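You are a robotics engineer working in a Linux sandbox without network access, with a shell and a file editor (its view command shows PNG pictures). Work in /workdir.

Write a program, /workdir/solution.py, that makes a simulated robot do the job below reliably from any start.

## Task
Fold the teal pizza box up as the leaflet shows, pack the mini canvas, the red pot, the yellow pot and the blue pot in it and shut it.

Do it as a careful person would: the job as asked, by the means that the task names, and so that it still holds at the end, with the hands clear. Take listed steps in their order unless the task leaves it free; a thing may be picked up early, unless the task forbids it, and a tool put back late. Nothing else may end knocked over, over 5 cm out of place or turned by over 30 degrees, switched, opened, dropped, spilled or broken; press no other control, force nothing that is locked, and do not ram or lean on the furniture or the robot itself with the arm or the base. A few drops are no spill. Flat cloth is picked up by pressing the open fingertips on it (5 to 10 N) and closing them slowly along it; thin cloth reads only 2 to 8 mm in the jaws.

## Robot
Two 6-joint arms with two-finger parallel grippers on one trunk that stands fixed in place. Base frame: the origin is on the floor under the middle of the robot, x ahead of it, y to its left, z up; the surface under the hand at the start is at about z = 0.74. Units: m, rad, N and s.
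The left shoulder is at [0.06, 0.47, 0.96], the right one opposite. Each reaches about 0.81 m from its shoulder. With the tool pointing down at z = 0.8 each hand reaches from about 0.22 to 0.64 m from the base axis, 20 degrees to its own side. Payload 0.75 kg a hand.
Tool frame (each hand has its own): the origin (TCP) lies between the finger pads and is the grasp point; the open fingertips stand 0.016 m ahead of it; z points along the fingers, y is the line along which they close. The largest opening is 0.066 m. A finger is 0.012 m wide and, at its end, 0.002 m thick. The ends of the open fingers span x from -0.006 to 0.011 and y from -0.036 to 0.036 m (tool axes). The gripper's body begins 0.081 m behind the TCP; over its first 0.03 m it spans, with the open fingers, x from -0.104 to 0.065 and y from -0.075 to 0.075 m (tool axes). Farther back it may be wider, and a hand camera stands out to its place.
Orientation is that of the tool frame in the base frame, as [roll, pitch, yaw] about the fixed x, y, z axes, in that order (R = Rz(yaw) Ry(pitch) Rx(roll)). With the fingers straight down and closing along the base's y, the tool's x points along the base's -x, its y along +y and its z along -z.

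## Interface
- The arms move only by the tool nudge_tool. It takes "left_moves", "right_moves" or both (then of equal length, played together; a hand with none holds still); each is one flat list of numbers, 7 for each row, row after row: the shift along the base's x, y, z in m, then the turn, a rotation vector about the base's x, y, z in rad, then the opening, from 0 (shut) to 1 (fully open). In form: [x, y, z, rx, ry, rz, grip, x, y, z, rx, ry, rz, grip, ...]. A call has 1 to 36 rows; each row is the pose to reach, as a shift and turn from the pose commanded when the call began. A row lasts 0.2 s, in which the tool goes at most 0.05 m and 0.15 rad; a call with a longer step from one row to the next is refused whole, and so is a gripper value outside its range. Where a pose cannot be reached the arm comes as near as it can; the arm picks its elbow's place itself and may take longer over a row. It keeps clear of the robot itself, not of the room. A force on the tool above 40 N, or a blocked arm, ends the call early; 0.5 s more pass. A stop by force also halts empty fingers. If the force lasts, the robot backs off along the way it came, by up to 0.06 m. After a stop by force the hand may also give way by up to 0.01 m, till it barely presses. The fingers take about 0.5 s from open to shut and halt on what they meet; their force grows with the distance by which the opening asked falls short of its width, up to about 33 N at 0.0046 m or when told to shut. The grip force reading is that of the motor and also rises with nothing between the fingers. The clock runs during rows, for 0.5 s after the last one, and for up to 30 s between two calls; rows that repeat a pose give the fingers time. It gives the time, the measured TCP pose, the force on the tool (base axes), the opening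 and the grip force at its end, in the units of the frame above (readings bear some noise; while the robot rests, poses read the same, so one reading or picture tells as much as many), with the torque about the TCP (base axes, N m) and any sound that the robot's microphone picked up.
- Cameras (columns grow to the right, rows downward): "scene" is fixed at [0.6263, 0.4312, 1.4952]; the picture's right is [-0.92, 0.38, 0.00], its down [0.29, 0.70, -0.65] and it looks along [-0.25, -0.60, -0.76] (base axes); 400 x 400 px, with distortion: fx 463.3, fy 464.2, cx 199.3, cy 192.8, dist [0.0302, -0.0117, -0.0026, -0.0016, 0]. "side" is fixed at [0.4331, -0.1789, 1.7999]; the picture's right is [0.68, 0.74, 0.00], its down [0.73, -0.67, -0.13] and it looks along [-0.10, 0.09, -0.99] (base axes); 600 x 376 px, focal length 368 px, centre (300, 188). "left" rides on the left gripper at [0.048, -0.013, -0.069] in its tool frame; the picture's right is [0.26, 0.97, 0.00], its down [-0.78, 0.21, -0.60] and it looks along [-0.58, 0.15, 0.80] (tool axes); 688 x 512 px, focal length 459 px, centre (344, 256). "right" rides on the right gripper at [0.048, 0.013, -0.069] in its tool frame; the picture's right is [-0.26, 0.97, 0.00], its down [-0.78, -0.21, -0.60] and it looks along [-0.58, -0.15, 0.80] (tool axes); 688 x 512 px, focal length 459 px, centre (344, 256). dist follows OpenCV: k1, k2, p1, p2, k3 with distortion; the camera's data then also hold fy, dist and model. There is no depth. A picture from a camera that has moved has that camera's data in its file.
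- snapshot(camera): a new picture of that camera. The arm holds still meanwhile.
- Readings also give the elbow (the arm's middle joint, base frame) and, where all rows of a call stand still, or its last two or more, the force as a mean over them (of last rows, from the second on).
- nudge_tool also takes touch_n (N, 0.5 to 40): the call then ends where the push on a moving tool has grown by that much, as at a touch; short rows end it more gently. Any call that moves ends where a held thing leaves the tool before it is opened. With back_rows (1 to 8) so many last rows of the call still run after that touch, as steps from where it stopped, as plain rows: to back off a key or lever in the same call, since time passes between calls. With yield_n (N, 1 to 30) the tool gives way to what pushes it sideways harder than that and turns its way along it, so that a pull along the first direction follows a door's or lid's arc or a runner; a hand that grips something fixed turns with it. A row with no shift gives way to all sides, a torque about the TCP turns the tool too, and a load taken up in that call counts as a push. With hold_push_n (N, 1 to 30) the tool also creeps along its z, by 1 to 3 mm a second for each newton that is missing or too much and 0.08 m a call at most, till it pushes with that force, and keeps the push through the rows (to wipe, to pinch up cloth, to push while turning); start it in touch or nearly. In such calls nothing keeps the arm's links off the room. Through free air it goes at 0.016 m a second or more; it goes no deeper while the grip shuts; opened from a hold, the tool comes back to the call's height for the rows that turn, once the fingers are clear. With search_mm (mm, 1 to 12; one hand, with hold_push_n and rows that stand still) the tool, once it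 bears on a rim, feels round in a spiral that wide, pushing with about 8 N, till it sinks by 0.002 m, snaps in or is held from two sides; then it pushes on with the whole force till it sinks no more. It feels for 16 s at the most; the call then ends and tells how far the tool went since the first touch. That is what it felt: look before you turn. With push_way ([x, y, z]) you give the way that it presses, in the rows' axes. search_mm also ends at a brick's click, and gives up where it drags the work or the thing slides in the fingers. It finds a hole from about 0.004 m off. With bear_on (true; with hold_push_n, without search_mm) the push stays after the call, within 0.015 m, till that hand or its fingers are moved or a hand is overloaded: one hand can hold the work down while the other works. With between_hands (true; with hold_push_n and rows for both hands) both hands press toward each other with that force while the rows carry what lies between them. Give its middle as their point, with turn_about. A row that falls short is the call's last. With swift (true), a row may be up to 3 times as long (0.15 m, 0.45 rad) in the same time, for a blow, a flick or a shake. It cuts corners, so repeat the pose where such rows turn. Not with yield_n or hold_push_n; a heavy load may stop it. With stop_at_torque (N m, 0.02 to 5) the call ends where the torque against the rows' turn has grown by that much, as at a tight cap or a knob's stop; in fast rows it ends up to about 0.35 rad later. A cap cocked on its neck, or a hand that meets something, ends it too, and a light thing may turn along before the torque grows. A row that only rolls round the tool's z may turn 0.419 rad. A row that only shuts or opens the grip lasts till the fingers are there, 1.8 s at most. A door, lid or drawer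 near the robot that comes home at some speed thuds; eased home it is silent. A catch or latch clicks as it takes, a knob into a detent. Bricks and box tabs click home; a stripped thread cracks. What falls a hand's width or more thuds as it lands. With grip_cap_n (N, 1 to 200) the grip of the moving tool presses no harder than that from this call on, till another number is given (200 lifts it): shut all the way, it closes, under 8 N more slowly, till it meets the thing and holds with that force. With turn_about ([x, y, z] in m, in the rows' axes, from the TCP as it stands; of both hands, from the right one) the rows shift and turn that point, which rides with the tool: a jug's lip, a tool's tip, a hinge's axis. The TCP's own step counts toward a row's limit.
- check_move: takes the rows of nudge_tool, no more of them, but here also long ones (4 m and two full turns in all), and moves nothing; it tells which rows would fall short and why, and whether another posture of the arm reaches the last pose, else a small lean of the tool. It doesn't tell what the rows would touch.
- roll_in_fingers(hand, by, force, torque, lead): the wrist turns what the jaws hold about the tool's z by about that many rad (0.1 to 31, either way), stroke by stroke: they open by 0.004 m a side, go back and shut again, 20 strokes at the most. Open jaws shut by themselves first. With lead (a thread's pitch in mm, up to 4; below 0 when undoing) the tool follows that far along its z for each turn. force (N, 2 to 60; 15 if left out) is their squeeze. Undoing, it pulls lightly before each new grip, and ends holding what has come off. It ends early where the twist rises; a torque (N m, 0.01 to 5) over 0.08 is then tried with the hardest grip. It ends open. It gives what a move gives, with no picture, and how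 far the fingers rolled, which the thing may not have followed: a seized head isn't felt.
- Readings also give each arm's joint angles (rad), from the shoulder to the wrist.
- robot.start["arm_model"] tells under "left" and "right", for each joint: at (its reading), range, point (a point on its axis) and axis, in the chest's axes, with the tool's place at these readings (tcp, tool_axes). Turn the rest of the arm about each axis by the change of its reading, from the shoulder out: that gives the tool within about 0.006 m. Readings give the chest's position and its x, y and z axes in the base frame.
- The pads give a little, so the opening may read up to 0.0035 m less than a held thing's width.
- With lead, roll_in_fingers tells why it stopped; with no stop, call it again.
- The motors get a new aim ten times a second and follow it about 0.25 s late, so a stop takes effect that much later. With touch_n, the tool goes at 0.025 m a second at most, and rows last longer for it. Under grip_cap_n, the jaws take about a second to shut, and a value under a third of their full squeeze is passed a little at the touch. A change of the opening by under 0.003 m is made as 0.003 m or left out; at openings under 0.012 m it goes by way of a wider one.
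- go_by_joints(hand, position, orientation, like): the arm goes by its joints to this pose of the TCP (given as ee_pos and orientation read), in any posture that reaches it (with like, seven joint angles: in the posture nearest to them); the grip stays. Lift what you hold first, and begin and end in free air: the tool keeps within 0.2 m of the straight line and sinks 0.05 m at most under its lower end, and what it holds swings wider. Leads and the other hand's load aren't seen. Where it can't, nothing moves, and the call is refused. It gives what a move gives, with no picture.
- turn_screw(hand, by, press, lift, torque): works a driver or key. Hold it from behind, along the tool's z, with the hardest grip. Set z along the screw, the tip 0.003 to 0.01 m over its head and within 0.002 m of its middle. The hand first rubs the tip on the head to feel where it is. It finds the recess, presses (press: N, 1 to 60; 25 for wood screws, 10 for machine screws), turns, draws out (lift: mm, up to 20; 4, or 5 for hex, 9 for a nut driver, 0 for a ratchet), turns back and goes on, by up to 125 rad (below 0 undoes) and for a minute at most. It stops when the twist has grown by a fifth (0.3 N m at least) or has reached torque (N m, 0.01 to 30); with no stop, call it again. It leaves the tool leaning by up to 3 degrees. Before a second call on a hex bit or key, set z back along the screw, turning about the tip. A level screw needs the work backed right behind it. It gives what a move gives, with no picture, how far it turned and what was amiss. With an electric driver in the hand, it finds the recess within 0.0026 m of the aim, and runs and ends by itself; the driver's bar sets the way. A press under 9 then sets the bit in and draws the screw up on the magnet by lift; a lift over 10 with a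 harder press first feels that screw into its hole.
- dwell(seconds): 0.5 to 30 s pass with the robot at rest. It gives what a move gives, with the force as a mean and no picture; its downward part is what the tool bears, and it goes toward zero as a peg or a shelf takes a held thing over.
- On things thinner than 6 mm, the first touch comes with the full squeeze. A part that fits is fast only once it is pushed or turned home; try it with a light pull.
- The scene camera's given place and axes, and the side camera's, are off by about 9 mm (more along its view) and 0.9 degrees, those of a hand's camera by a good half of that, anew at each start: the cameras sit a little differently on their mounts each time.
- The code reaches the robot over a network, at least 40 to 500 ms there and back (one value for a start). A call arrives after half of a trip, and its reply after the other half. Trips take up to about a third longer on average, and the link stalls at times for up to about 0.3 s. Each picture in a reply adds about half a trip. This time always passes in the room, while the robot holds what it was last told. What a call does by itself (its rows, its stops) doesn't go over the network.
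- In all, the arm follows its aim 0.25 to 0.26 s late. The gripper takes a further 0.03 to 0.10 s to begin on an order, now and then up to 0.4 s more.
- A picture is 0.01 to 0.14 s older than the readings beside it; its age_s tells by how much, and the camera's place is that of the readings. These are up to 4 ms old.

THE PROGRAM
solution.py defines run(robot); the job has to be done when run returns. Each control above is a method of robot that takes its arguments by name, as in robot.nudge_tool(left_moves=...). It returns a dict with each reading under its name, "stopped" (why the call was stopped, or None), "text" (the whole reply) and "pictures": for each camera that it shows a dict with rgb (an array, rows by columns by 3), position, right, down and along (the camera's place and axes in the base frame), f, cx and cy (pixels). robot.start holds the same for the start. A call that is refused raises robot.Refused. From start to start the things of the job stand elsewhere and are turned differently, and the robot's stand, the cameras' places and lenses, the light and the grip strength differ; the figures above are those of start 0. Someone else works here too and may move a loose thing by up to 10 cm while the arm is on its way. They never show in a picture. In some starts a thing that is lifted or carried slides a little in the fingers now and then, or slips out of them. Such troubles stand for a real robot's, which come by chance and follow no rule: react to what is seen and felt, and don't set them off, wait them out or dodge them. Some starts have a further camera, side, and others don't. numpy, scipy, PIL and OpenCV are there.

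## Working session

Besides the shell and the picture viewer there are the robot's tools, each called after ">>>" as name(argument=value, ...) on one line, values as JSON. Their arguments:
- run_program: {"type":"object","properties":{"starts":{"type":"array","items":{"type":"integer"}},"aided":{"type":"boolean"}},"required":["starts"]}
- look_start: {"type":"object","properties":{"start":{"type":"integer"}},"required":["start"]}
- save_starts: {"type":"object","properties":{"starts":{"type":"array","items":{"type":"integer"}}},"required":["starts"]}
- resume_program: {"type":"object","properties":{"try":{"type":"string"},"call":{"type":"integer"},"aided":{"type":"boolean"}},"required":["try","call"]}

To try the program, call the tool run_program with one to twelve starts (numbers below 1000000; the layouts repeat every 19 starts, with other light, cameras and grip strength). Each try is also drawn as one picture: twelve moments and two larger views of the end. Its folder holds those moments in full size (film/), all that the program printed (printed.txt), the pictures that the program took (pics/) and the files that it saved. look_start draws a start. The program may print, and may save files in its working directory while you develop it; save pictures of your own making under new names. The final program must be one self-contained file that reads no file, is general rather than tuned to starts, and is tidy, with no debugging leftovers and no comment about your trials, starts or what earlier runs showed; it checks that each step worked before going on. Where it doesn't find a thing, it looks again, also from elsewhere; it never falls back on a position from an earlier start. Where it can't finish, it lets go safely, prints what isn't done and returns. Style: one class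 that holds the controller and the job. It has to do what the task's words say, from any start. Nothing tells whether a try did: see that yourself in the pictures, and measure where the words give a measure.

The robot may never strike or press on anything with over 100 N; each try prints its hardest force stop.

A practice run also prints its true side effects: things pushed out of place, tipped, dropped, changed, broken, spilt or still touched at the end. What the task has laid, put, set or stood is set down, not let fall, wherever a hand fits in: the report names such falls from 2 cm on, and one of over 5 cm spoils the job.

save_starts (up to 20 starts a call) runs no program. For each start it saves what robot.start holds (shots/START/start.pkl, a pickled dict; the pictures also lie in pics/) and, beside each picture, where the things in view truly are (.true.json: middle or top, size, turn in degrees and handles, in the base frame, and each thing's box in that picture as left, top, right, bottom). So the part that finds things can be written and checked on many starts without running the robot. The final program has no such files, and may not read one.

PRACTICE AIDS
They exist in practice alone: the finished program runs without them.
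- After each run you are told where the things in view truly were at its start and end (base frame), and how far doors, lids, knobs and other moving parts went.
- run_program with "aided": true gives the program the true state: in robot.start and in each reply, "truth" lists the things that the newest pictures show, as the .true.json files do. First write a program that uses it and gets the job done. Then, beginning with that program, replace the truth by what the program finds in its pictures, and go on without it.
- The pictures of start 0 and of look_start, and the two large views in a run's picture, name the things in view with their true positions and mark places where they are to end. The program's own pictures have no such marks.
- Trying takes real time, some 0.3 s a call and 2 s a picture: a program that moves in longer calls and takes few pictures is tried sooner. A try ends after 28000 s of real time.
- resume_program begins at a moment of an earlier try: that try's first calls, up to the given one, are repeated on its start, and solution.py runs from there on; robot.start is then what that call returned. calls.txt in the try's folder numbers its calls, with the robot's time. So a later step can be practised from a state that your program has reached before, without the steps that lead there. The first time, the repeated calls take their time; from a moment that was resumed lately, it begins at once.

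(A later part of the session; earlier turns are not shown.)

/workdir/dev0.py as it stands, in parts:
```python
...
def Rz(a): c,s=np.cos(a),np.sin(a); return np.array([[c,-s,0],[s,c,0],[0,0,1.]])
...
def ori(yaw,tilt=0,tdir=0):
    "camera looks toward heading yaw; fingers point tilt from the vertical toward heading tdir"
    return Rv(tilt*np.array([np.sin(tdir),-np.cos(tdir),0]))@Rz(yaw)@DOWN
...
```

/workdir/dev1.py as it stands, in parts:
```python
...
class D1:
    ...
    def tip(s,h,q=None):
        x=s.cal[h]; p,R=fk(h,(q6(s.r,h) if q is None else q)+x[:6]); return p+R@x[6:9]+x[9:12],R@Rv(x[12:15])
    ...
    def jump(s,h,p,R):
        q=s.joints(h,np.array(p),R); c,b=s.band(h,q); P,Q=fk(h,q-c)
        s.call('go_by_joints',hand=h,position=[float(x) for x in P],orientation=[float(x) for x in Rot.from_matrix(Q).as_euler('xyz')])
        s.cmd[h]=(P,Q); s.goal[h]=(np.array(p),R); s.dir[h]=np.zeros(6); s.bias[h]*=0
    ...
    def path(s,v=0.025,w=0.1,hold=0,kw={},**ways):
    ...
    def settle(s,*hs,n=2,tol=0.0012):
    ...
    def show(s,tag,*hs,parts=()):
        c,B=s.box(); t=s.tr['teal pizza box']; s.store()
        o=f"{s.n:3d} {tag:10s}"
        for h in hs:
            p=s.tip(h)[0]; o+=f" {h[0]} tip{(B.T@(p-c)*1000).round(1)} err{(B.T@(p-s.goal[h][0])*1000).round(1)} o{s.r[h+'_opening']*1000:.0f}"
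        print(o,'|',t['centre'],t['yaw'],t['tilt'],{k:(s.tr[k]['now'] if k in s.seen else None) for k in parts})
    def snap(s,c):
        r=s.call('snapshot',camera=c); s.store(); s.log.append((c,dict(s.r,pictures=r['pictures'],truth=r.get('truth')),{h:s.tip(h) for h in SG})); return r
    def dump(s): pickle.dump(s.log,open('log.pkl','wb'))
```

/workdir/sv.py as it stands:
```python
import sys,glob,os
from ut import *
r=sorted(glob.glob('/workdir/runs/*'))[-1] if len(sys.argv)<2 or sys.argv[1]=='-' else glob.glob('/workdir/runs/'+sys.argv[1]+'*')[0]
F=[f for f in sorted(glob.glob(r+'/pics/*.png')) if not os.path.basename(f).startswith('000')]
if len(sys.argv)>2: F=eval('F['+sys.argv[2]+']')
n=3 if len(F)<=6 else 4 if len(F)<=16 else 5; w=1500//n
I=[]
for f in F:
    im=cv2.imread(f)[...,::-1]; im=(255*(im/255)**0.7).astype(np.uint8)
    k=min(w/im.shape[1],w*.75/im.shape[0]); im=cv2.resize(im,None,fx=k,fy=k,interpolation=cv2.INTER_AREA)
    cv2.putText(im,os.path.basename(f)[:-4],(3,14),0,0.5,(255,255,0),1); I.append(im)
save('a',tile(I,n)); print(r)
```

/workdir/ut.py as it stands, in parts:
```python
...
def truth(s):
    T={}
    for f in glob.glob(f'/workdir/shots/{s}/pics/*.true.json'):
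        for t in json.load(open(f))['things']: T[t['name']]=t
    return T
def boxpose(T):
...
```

>>> resume_program(try="005_start17", call=16, aided=true)

```text
start 17: the program ran to its end; ended at 41 s after 34 calls; force stops 0; side effects: kit box is still touched; picture: runs/007_start17/film.png
truly, at the start (base frame, m): teal pizza box middle [0.408, -0.032, 0.741], turned 177.0 degrees; mini canvas middle [0.551, 0.341, 0.749], turned -136.0 degrees; teal pizza box inside top [0.408, -0.034, 0.743], turned 177.0 degrees; red pot middle [0.433, 0.311, 0.75], turned -96.0 degrees; yellow pot middle [0.379, 0.222, 0.75], turned -60.0 degrees; blue pot middle [0.285, 0.218, 0.75], turned -122.0 degrees; teal pizza box right side middle [0.296, -0.026, 0.741], turned to 0.0 degrees (shut 90.0, open 0.0); teal pizza box right back ear middle [0.289, -0.142, 0.741], turned to 0.0 degrees (shut 90.0, open 0.0); teal pizza box right front ear middle [0.303, 0.091, 0.741], turned to -0.0 degrees (shut 90.0, open 0.0); teal pizza box back wall middle [0.401, -0.15, 0.741], turned to -0.0 degrees (shut 90.0, open 0.0); teal pizza box front wall middle [0.415, 0.085, 0.741], turned to -0.0 degrees (shut 90.0, open 0.0); teal pizza box wall top middle [0.416, 0.113, 0.741], turned to -0.0 degrees (shut 90.0, open 0.0); teal pizza box inner wall middle [0.418, 0.142, 0.741], turned to 0.0 degrees (shut 90.0, open 0.0); teal pizza box right lid wing middle [0.292, -0.259, 0.741], turned to 0.0 degrees (shut 90.0, open 0.0); teal pizza box left side middle [0.52, -0.039, 0.741], turned to 0.0 degrees (shut 90.0, open 0.0); teal pizza box lid middle [0.394, -0.261, 0.741], turned to 0.0 degrees (shut 90.0, open 0.0)
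truly, at the end (base frame, m): teal pizza box middle [0.421, -0.037, 0.742], turned 180.0 degrees; mini canvas middle [0.551, 0.341, 0.749], turned -136.0 degrees; teal pizza box inside top [0.421, -0.039, 0.743], turned 180.0 degrees; red pot middle [0.433, 0.311, 0.75], turned -96.0 degrees; yellow pot middle [0.379, 0.222, 0.75], turned -60.0 degrees; blue pot middle [0.285, 0.218, 0.75], turned -122.0 degrees; teal pizza box front wall middle [0.421, 0.08, 0.742], turned to 0.9 degrees (shut 90.0, open 0.0); teal pizza box right side middle [0.309, -0.037, 0.742], turned to 0.2 degrees (shut 90.0, open 0.0); teal pizza box wall top middle [0.421, 0.109, 0.742], turned to -0.0 degrees (shut 90.0, open 0.0); teal pizza box inner wall middle [0.421, 0.137, 0.743], turned to -0.0 degrees (shut 90.0, open 0.0); teal pizza box right back ear middle [0.308, -0.154, 0.742], turned to -0.0 degrees (shut 90.0, open 0.0); teal pizza box right front ear middle [0.309, 0.081, 0.742], turned to 0.5 degrees (shut 90.0, open 0.0); teal pizza box left front ear middle [0.533, 0.08, 0.742], turned to 1.0 degrees (shut 90.0, open 0.0); teal pizza box left side middle [0.533, -0.038, 0.742], turned to 0.0 degrees (shut 90.0, open 0.0); teal pizza box back wall middle [0.42, -0.154, 0.742], turned to -0.1 degrees (shut 90.0, open 0.0); teal pizza box right lid wing middle [0.318, -0.269, 0.742], turned to 0.0 degrees (shut 90.0, open 0.0)
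truly, parts that move: teal pizza box right side turns from 90 (shut) to 0 (open) degrees: 0 at the start, 0 to 5.7 on the way, 0.2 at the end; teal pizza box right back ear turns from 90 (shut) to 0 (open) degrees: 0 at the start, 0 to 0 on the way, -0 at the end; teal pizza box right front ear turns from 90 (shut) to 0 (open) degrees: -0 at the start, -0 to 0.5 on the way, 0.5 at the end; teal pizza box back wall turns from 90 (shut) to 0 (open) degrees: -0 at the start, -0.7 to -0 on the way, -0.1 at the end; teal pizza box front wall turns from 90 (shut) to 0 (open) degrees: -0 at the start, -0 to 0.9 on the way, 0.9 at the end; teal pizza box wall top turns from 90 (shut) to 0 (open) degrees: -0 at the start, -0 to -0 on the way, -0 at the end; teal pizza box inner wall turns from 90 (shut) to 0 (open) degrees: 0 at the start, 0 to 0 on the way, -0 at the end; teal pizza box right lid wing turns from 90 (shut) to 0 (open) degrees: 0 at the start, 0 to 0 on the way, 0 at the end
 err[ 8.9 -0.5 -5.3] o66 | [0.418, -0.037, 0.742] 179.0 0 {'right side': 3.2}
 26 142,4      r tip[119.6  30.   10.5] err[ 0.1  0.  -0.4] o66 | [0.418, -0.037, 0.742] 179.0 0 {'right side': 1.0}
 27 141,0      r tip[119.   28.8   8.7] err[ 0.6 -1.2  1.9] o66 | [0.418, -0.037, 0.742] 179.0 0 {'right side': 1.0}
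 28 132,0      r tip[117.2  28.3   8.6] err[ 7.7 -2.2  1.8] o66 | [0.418, -0.037, 0.742] 179.0 0 {'right side': 1.0}
 29 118,1      r tip[104.7  28.2   9.1] err[ 8.2 -3.   1.2] o66 | [0.419, -0.037, 0.742] 179.0 0 {'right side': 1.0}
 30 118,4      r tip[104.1  29.8   9.3] err[ 7.6 -1.5 -1.6] o66 | [0.419, -0.037, 0.742] 179.0 0 {'right side': 1.5}
 31 118,7      r tip[105.1  29.8   9.3] err[ 7.6 -1.5 -4.6] o66 | [0.42, -0.037, 0.742] 179.0 0 {'right side': 1.7}
 32 118,10     r tip[104.9  30.1  11.6] err[ 7.5 -1.2 -5.2] o66 | [0.42, -0.037, 0.742] 179.0 0 {'right side': 4.5}
 34 142,4      r tip[121.2  30.4  11. ] err[-0.2  0.4  0.2] o66 | [0.42, -0.037, 0.742] 179.0 0 {'right side': 1.2}
 35 141,0      r tip[120.5  28.6   8.7] err[ 0.1 -1.5  1.8] o66 | [0.42, -0.037, 0.742] 179.0 0 {'right side': 1.2}
 36 132,0      r tip[119.   28.4   8.8] err[ 7.5 -2.1  2. ] o66 | [0.42, -0.037, 0.742] 179.0 0 {'right side': 1.2}
 37 118,1      r tip[105.2  27.    9. ] err[ 7.2 -2.5  1.1] o66 | [0.42, -0.037, 0.742] 180.0 0 {'right side': 1.2}
 38 118,4      r tip[104.9  27.1   9.1] err[ 6.9 -2.4 -1.8] o66 | [0.42, -0.037, 0.742] 180.0 0 {'right side': 1.2}
 39 118,7      r tip[105.   27.8  10.5] err[ 7.  -1.8 -3.4] o66 | [0.42, -0.037, 0.742] 180.0 0 {'right side': 3.1}
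 40 118,10     r tip[105.7  27.7  13.3] err[ 6.7 -1.9 -3.6] o66 | [0.421, -0.037, 0.742] 180.0 0 {'right side': 5.7}
 42 118,17     r tip[99.1 29.8 23.4] err[ 0.1  0.2 -0.5] o66 | [0.421, -0.037, 0.742] 180.0 0 {'right side': 0.2}
 43 116,22     r tip[98.1 30.6 28.1] err[ 1.1  0.8 -0.8] o66 | [0.421, -0.037, 0.742] 180.0 0 {'right side': 0.2}
 44 112,28     r tip[93.8 30.9 34.8] err[ 0.7  0.9 -0. ] o66 | [0.421, -0.037, 0.742] 180.0 0 {'right side': 0.2}
 45 104,30     r tip[85.7 31.6 37.4] err[0.7 1.  0.6] o66 | [0.421, -0.037, 0.742] 180.0 0 {'right side': 0.2}
 46 96,32      r tip[77.7 31.6 39.8] err[0.6 0.5 1. ] o66 | [0.421, -0.037, 0.742] 180.0 0 {'right side': 0.2}
 47 86,32      r tip[67.5 32.8 38.9] err[0.4 1.  0. ] o66 | [0.421, -0.037, 0.742] 180.0 0 {'right side': 0.2}
 48 back       r tip[120.1  30.9  39.1] err[-1.1 -1.1  0.2] o66 | [0.421, -0.037, 0.742] 180.0 0 {'right side': 0.2}
```

```bash
cd /workdir
cat > solution.py <<'EOF'
import sys; sys.path.insert(0,'/workdir')
from dev1 import *
def run(robot):
    d=D1(robot); bp=ut.boxpose(ut.truth(17)); c=np.r_[bp[:2],0.74]; B=Rz(bp[2]); a=bp[2]
    W=lambda *p: c+B@np.array(p)/1000
    rad=np.radians
    d.jump('left',[0.33,0.33,1.0],ori(-0.3))
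    def P(x,z,roll,o):
        R=ori(a-rad(90),rad(roll),a); out=np.sign(R[:,1]@B[:,0])*R[:,1]*o/2000
        return (W(x,20,z)+out,R,o/66)
    d.jump('right',*P(77,50,-2.2,66)[:2])
    S=['right side']
    d.path(right=P(77,10,-2.2,66)); d.settle('right'); d.show('pre','right',parts=S)
    d.path(right=P(77,-6,-2.2,66),v=0.005); d.show('press','right',parts=S); d.snap('right')
    for o in (62,58,55):
        d.path(right=P(77+(66-o)/2,-6,-2.2,o)); d.show('close','right',parts=S)
    d.snap('right')
    for r in (2,6,12,20,30,40):
        d.path(right=P(82.5,-6,r,55),w=0.05); d.show(f'roll{r}','right',parts=S)
        if r in(12,40): d.snap('right')
    d.snap('scene')
    d.path(right=P(77,-2,40,66)); d.show('open','right',parts=S)
    d.path(right=P(77,8,0,66)); d.show('back','right',parts=S); d.snap('right')
    d.dump()
EOF
```

```text
(no output)
```

>>> run_program(starts=[17], aided=true)

```text
start 17: the program ran to its end; ended at 22 s after 23 calls; force stops 0; side effects: none; picture: runs/008_start17/film.png
truly, at the start (base frame, m): teal pizza box middle [0.408, -0.032, 0.741], turned 177.0 degrees; mini canvas middle [0.551, 0.341, 0.749], turned -136.0 degrees; teal pizza box inside top [0.408, -0.034, 0.743], turned 177.0 degrees; red pot middle [0.433, 0.311, 0.75], turned -96.0 degrees; yellow pot middle [0.379, 0.222, 0.75], turned -60.0 degrees; blue pot middle [0.285, 0.218, 0.75], turned -122.0 degrees; teal pizza box right side middle [0.296, -0.026, 0.741], turned to 0.0 degrees (shut 90.0, open 0.0); teal pizza box right back ear middle [0.289, -0.142, 0.741], turned to 0.0 degrees (shut 90.0, open 0.0); teal pizza box right front ear middle [0.303, 0.091, 0.741], turned to -0.0 degrees (shut 90.0, open 0.0); teal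 pizza box back wall middle [0.401, -0.15, 0.741], turned to -0.0 degrees (shut 90.0, open 0.0); teal pizza box front wall middle [0.415, 0.085, 0.741], turned to -0.0 degrees (shut 90.0, open 0.0); teal pizza box wall top middle [0.416, 0.113, 0.741], turned to -0.0 degrees (shut 90.0, open 0.0); teal pizza box inner wall middle [0.418, 0.142, 0.741], turned to 0.0 degrees (shut 90.0, open 0.0); teal pizza box right lid wing middle [0.292, -0.259, 0.741], turned to 0.0 degrees (shut 90.0, open 0.0); teal pizza box left side middle [0.52, -0.039, 0.741], turned to 0.0 degrees (shut 90.0, open 0.0); teal pizza box lid middle [0.394, -0.261, 0.741], turned to 0.0 degrees (shut 90.0, open 0.0)
truly, at the end (base frame, m): teal pizza box middle [0.41, -0.032, 0.741], turned 176.0 degrees; mini canvas middle [0.551, 0.341, 0.749], turned -136.0 degrees; teal pizza box inside top [0.41, -0.034, 0.743], turned 176.0 degrees; red pot middle [0.433, 0.311, 0.75], turned -96.0 degrees; yellow pot middle [0.379, 0.222, 0.75], turned -60.0 degrees; blue pot middle [0.285, 0.218, 0.75], turned -122.0 degrees; teal pizza box right side middle [0.298, -0.025, 0.743], turned to 4.4 degrees (shut 90.0, open 0.0); teal pizza box right back ear middle [0.291, -0.141, 0.743], turned to 0.1 degrees (shut 90.0, open 0.0); teal pizza box right front ear middle [0.306, 0.093, 0.743], turned to 0.0 degrees (shut 90.0, open 0.0); teal pizza box back wall middle [0.402, -0.149, 0.741], turned to -0.0 degrees (shut 90.0, open 0.0); teal pizza box front wall middle [0.418, 0.085, 0.742], turned to 0.1 degrees (shut 90.0, open 0.0); teal pizza box wall top middle [0.42, 0.114, 0.742], turned to -0.0 degrees (shut 90.0, open 0.0); teal pizza box right lid wing middle [0.293, -0.257, 0.742], turned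 to 0.0 degrees (shut 90.0, open 0.0); teal pizza box inner wall middle [0.422, 0.142, 0.742], turned to -0.0 degrees (shut 90.0, open 0.0); teal pizza box left side middle [0.522, -0.039, 0.741], turned to -0.0 degrees (shut 90.0, open 0.0); teal pizza box lid middle [0.395, -0.261, 0.741], turned to 0.0 degrees (shut 90.0, open 0.0)
truly, parts that move: teal pizza box right side turns from 90 (shut) to 0 (open) degrees: 0 at the start, 0 to 16.6 on the way, 4.4 at the end; teal pizza box right back ear turns from 90 (shut) to 0 (open) degrees: 0 at the start, 0 to 0.1 on the way, 0.1 at the end; teal pizza box right front ear turns from 90 (shut) to 0 (open) degrees: -0 at the start, -0 to -0 on the way, 0 at the end; teal pizza box back wall turns from 90 (shut) to 0 (open) degrees: -0 at the start, -0 to 0.1 on the way, -0 at the end; teal pizza box front wall turns from 90 (shut) to 0 (open) degrees: -0 at the start, -0 to 0.1 on the way, 0.1 at the end; teal pizza box wall top turns from 90 (shut) to 0 (open) degrees: -0 at the start, -0 to -0 on the way, -0 at the end; teal pizza box inner wall turns from 90 (shut) to 0 (open) degrees: 0 at the start, 0 to 0 on the way, -0 at the end; teal pizza box right lid wing turns from 90 (shut) to 0 (open) degrees: 0 at the start, 0 to 0 on the way, 0 at the end
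  5 pre        r tip[108.9  20.5   7.9] err[-1.4  0.8 -0.8] o66 | [0.408, -0.032, 0.741] 177.0 0 {'right side': 0.0}
  6 press      r tip[108.6  18.8   3.3] err[-1.7 -0.9 10.6] o66 | [0.408, -0.032, 0.741] 177.0 0 {'right side': 0.0}
  8 close      r tip[107.1  18.3   3.1] err[-2.2 -1.4 10.3] o63 | [0.407, -0.032, 0.741] 177.0 0 {'right side': 0.0}
  9 close      r tip[106.6  18.1   3.1] err[-2.7 -1.6 10.2] o61 | [0.407, -0.032, 0.741] 177.0 0 {'right side': 0.0}
 10 close      r tip[107.8  19.8   3.1] err[-3.1 -1.9 10.2] o58 | [0.409, -0.032, 0.741] 176.0 0 {'right side': 0.2}
 12 roll2      r tip[108.1  19.4   5. ] err[-2.8 -2.3 10.1] o57 | [0.409, -0.032, 0.741] 176.0 0 {'right side': 5.0}
 13 roll6      r tip[107.5  19.7   7.4] err[-3.2 -3.  10.5] o57 | [0.409, -0.031, 0.741] 176.0 0 {'right side': 9.6}
 14 roll12     r tip[106.8  20.   10.1] err[-3.5 -2.8 10.4] o57 | [0.409, -0.031, 0.741] 176.0 0 {'right side': 16.5}
 16 roll20     r tip[104.3  19.2  14. ] err[-4.8 -3.5 10.6] o54 | [0.409, -0.031, 0.741] 176.0 0 {'right side': 4.4}
 17 roll30     r tip[101.4  19.8  18.3] err[-5.7 -2.9 10.5] o54 | [0.409, -0.031, 0.741] 176.0 0 {'right side': 4.4}
 18 roll40     r tip[98.8 19.6 22.1] err[-5.6 -3.1 10.4] o54 | [0.409, -0.031, 0.741] 176.0 0 {'right side': 4.4}
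 21 open       r tip[101.7  20.3  26.5] err[-2.4 -2.4  7.3] o65 | [0.41, -0.031, 0.741] 176.0 0 {'right side': 4.4}
 22 back       r tip[111.3  21.8   7. ] err[-0.6 -0.  -1. ] o66 | [0.41, -0.032, 0.741] 176.0 0 {'right side': 4.4}
```

```bash
cd /workdir && ls && cat dev0.py dev1.py solution.py
```

```text
__pycache__
cal17.py
dev0.py
dev1.py
err.py
fing.py
flatfit.py
fric.py
mos.py
pics
runs
shots
solution.py
start0
sv.py
ut.py
v
import numpy as np, pickle
from scipy.spatial.transform import Rotation as Rot
SG={'left':-1,'right':1}
L1,A1,L2,L3=0.3058,0.1956,0.3001,0.1998
def Rz(a): c,s=np.cos(a),np.sin(a); return np.array([[c,-s,0],[s,c,0],[0,0,1.]])
def Ry(a): c,s=np.cos(a),np.sin(a); return np.array([[c,0,s],[0,1,0],[-s,0,c]])
def Rx(a): c,s=np.cos(a),np.sin(a); return np.array([[1,0,0],[0,c,-s],[0,s,c]])
def rv(R): return Rot.from_matrix(R).as_rotvec()
def Rv(v): return Rot.from_rotvec(v).as_matrix()
def sh(h): return np.array([0.06,-0.47*SG[h],0.96])
def fk(h,q):
    s=SG[h]; B=Rz(s*q[0]); F=B@Ry(q[1]+q[2]); R=F@Rz(s*q[3])@Ry(q[4])@Rz(s*q[5])
    return sh(h)+L1*(B@Ry(q[1]+A1))[:,2]+L2*F[:,2]+L3*R[:,2],R
LO=np.array([-3.054,-1.815,0.035,-3.054,-1.83,-3.054]);HI=np.array([3.054,1.2217,3.106,3.054,2.199,3.054])
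def ik(h,p,R):
    s=SG[h]; w=p-L3*R[:,2]-sh(h); a=np.arctan2(w[1],w[0]); r=np.hypot(w[0],w[1]); d=np.hypot(r,w[2])
    c=(d*d-L1*L1-L2*L2)/(2*L1*L2)
    if c>1: return None
    e=np.arccos(c); u=np.arctan2(r,w[2])-np.arctan2(L2*np.sin(e),L1+L2*np.cos(e))
    M=(Rz(a)@Ry(u+e)).T@R
    q=np.array([s*a,u-A1,e+A1,s*np.arctan2(M[1,2],M[0,2]),np.arccos(M[2,2]),s*np.arctan2(M[2,1],-M[2,0])])
    return q
def ok(h,p,R,m=0.1):
    q=ik(h,p,R); return q is not None and (q>LO+m).all() and (q<HI-m).all() and q[2]>0.45 and q[4]>0.25
def q6(r,h): return np.delete(np.array(r[h+'_joint angles']),2)
def pose(r,h): return np.array(r[h+'_ee_pos']),Rot.from_euler('xyz',r[h+'_orientation']).as_matrix()
DOWN=np.diag([-1.,1,-1])
def ori(yaw,tilt=0,tdir=0):
    "camera looks toward heading yaw; fingers point tilt from the vertical toward heading tdir"
    return Rv(tilt*np.array([np.sin(tdir),-np.cos(tdir),0]))@Rz(yaw)@DOWN
class Dev:
    def __init__(s,robot):
        s.robot=robot; s.r=robot.start; s.log=[]
        s.cmd={h:list(pose(s.r,h))+[min(1,s.r[h+'_opening']/0.0659)] for h in SG}
    def go(s,h,p=None,R=None,g=None,v=0.03,w=0.12,hold=0,**kw):
        p0,R0,g0=s.cmd[h]; p=p0 if p is None else np.array(p,float); R=R0 if R is None else R; g=g0 if g is None else g
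        d=p-p0; r=rv(R@R0.T); n=int(max(np.linalg.norm(d)/v,np.linalg.norm(r)/w))+1
        assert n+hold<=36
        rows=[]
        for i in list(range(1,n+1))+[n]*hold: rows+=list(d*i/n)+list(r*i/n)+[g]
        s.r=s.robot.nudge_tool(**{h+'_moves':[float(x) for x in rows]},**kw)
        s.cmd[h]=[p,R,g]; s.log.append(('go',h,p,R,g,s.r))
        if s.r['stopped'] or 'out of reach' in s.r['text']: print('!!',s.r['stopped'],[l for l in s.r['text'].split('\n') if 'reach' in l])
        return s.r
    def snap(s,c):
        r=s.robot.snapshot(camera=c); s.log.append(('snap',c,r)); return r
    def dump(s): pickle.dump((s.robot.start,s.log),open('log.pkl','wb'))
def jac(h,q):
    s=SG[h]; B=Rz(s*q[0]); F=B@Ry(q[1]+q[2]); G=F@Rz(s*q[3]); R=G@Ry(q[4])@Rz(s*q[5])
    e=L1*(B@Ry(q[1]+A1))[:,2]; w=e+L2*F[:,2]; t=w+L3*R[:,2]
    ax=[s*B[:,2],B[:,1],B[:,1],s*F[:,2],G[:,1],s*R[:,2]]; o=[0*e,0*e,e,w,w,w]
    return np.array([np.r_[np.cross(a,t-b),a] for a,b in zip(ax,o)]).T
def grav(h,q):
    s=SG[h]; B=Rz(s*q[0]); F=B@Ry(q[1]+q[2]); G=F@Rz(s*q[3]); R=G@Ry(q[4])@Rz(s*q[5])
    e=L1*(B@Ry(q[1]+A1))[:,2]; w=e+L2*F[:,2]; t=w+0.08*R[:,2]
    T=lambda ax,o,ms: sum(m*np.cross(p-o,[0,0,-9.8])@ax for m,p in ms)
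    ms=[(0.8,e*.7),(0.7,(e+w)/2),(0.8,t)]
    return np.array([0,T(B[:,1],0,ms),T(B[:,1],e,ms[1:]),T(s*F[:,2],w,ms[2:]),T(G[:,1],w,ms[2:]),0])
from dev0 import *
import ut,time
def hom(p,R): T=np.eye(4); T[:3,:3]=R; T[:3,3]=p; return T
class D1:
    def __init__(s,robot,state=None):
        s.robot=robot; s.r=robot.start; s.log=[]; s.cal=pickle.load(open('/workdir/v/c17.pkl','rb'))
        s.cmd={};s.goal={};s.dir={};s.grip={h:1.0 for h in SG}; s.bias={h:np.zeros(6) for h in SG}; s.tr={}; s.n=0
        s.states={}
        if state:
            import glob; s.__dict__.update(pickle.load(open(glob.glob(f'/workdir/runs/{state[0]:03d}*/states.pkl')[0],'rb'))[state[1]]); s.n=state[1]
        s.upd(s.r)
    def keep(s,name):
        pickle.dump({k:getattr(s,k) for k in('cmd','goal','dir','grip','bias','tr')},open(name+'.pkl','wb')); print('KEEP',name,'calls',s.n)
    def upd(s,r):
        if 'left_ee_pos' in r: s.r=r
        for t in r.get('truth',[]): s.tr[t['name'].replace('teal pizza box ','')]=t
        s.seen=[t['name'].replace('teal pizza box ','') for t in r.get('truth',[])]
    def store(s):
        import copy; s.states[s.n]=copy.deepcopy({k:getattr(s,k) for k in('cmd','goal','dir','grip','bias','tr')}); pickle.dump(s.states,open('states.pkl','wb'))
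    def call(s,f,**kw):
        r=getattr(s.robot,f)(**kw); s.n+=1; s.upd(r)
        if r.get('stopped') or 'out of reach' in r['text'] or 'sound' in r['text'] or 'heard' in r['text']: print('!!',r['stopped'],[l for l in r['text'].split('\n') if 'reach' in l or 'sound' in l or 'heard' in l])
        return r
    def tip(s,h,q=None):
        x=s.cal[h]; p,R=fk(h,(q6(s.r,h) if q is None else q)+x[:6]); return p+R@x[6:9]+x[9:12],R@Rv(x[12:15])
    def joints(s,h,p,R):
        x=s.cal[h]; R=R@Rv(-x[12:15]); q=ik(h,p-R@x[6:9]-x[9:12],R)
        assert q is not None,('unreachable',h,p)
        q=q-x[:6]; assert (q>LO).all() and (q<HI).all(),('limit',h,p,q)
        return q
    def band(s,h,q):
        g=grav(h,q)
        return np.array([0,3.9+2.3*g[1],2.9*g[2],14*g[3],17*g[4]+.5,0])/1000,np.array([5,3.5+1.1*abs(g[1]),7.5,2.5,2.3,4.6])/1000
    def jump(s,h,p,R):
        q=s.joints(h,np.array(p),R); c,b=s.band(h,q); P,Q=fk(h,q-c)
        s.call('go_by_joints',hand=h,position=[float(x) for x in P],orientation=[float(x) for x in Rot.from_matrix(Q).as_euler('xyz')])
        s.cmd[h]=(P,Q); s.goal[h]=(np.array(p),R); s.dir[h]=np.zeros(6); s.bias[h]*=0
    def send(s,cm,**kw):
        n=max(len(v) for v in cm.values())
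        for k in range(0,n,36):
            a={}
            for h,v in cm.items():
                v=(v+[v[-1]]*(n-len(v)))[k:k+36]; P,Q=s.cmd[h]
                a[h+'_moves']=[float(x) for p,R,g in v for x in(*(p-P),*rv(R@Q.T),g)]
                s.cmd[h]=v[-1][:2]; s.grip[h]=v[-1][2]
            s.call('nudge_tool',**a,**kw)
    def path(s,v=0.025,w=0.1,hold=0,kw={},**ways):
        "ways: hand -> list of (p,R,grip); equal lengths are played together"
        ways={h:(x if isinstance(x,list) else [x]) for h,x in ways.items()}; cm={h:[] for h in ways}
        for k in range(len(next(iter(ways.values())))):
            seg={}
            for h,x in ways.items():
                p,R,g=(list(x[k])+[None]*2)[:3]; p0,R0=s.goal[h]; g0=cm[h][-1][2] if cm[h] else s.grip[h]
                seg[h]=(p0,R0,g0,p0 if p is None else np.array(p,float),R0 if R is None else R,g0 if g is None else g)
            n=max(int(max(np.linalg.norm(a[3]-a[0])/v,np.linalg.norm(rv(a[4]@a[1].T))/w,abs(a[5]-a[2])/.35)-1e-6)+1 for a in seg.values())
            for h,(p0,R0,g0,p,R,g) in seg.items():
                q0=s.joints(h,p0,R0); r=rv(R@R0.T)
                for i in range(1,n+1):
                    q=s.joints(h,p0+(p-p0)*i/n,Rv(r*i/n)@R0); d=np.clip(s.dir[h]+(q-q0)/0.001,-1,1)
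                    s.bias[h]=s.bias[h]*np.exp(-abs(q-q0)/0.05)*(d*s.dir[h]>0); s.dir[h]=d; q0=q
                    c,b=s.band(h,q); cm[h].append((*fk(h,q-c+b*d+s.bias[h]),g0+(g-g0)*i/n))
                s.goal[h]=(p,R)
        s.send({h:x+[x[-1]]*hold for h,x in cm.items()},**kw)
    def settle(s,*hs,n=2,tol=0.0012):
        for k in range(n):
            cm={}
            for h in hs:
                if np.linalg.norm(s.tip(h)[0]-s.goal[h][0])<tol: continue
                q=s.joints(h,*s.goal[h]); e=q-q6(s.r,h); m=abs(e)>0.0015; same=e*s.dir[h]>0.9*abs(e)
                s.bias[h]=np.where(m,np.where(same,s.bias[h]+e,0),s.bias[h]); s.dir[h]=np.where(m,np.sign(e),s.dir[h])
                c,b=s.band(h,q); cm[h]=[(*fk(h,q-c+b*s.dir[h]+s.bias[h]),s.grip[h])]
            if cm: s.send(cm)
    def box(s):
        t=s.tr['teal pizza box']; return np.array(t['centre'][:2]+[0.74]),Rz(np.radians(t['yaw']))
    def show(s,tag,*hs,parts=()):
        c,B=s.box(); t=s.tr['teal pizza box']; s.store()
        o=f"{s.n:3d} {tag:10s}"
        for h in hs:
            p=s.tip(h)[0]; o+=f" {h[0]} tip{(B.T@(p-c)*1000).round(1)} err{(B.T@(p-s.goal[h][0])*1000).round(1)} o{s.r[h+'_opening']*1000:.0f}"
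        print(o,'|',t['centre'],t['yaw'],t['tilt'],{k:(s.tr[k]['now'] if k in s.seen else None) for k in parts})
    def snap(s,c):
        r=s.call('snapshot',camera=c); s.store(); s.log.append((c,dict(s.r,pictures=r['pictures'],truth=r.get('truth')),{h:s.tip(h) for h in SG})); return r
    def dump(s): pickle.dump(s.log,open('log.pkl','wb'))
import sys; sys.path.insert(0,'/workdir')
from dev1 import *
def run(robot):
    d=D1(robot); bp=ut.boxpose(ut.truth(17)); c=np.r_[bp[:2],0.74]; B=Rz(bp[2]); a=bp[2]
    W=lambda *p: c+B@np.array(p)/1000
    rad=np.radians
    d.jump('left',[0.33,0.33,1.0],ori(-0.3))
    def P(x,z,roll,o):
        R=ori(a-rad(90),rad(roll),a); out=np.sign(R[:,1]@B[:,0])*R[:,1]*o/2000
        return (W(x,20,z)+out,R,o/66)
    d.jump('right',*P(77,50,-2.2,66)[:2])
    S=['right side']
    d.path(right=P(77,10,-2.2,66)); d.settle('right'); d.show('pre','right',parts=S)
    d.path(right=P(77,-6,-2.2,66),v=0.005); d.show('press','right',parts=S); d.snap('right')
    for o in (62,58,55):
        d.path(right=P(77+(66-o)/2,-6,-2.2,o)); d.show('close','right',parts=S)
    d.snap('right')
    for r in (2,6,12,20,30,40):
        d.path(right=P(82.5,-6,r,55),w=0.05); d.show(f'roll{r}','right',parts=S)
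        if r in(12,40): d.snap('right')
    d.snap('scene')
    d.path(right=P(77,-2,40,66)); d.show('open','right',parts=S)
    d.path(right=P(77,8,0,66)); d.show('back','right',parts=S); d.snap('right')
    d.dump()
```

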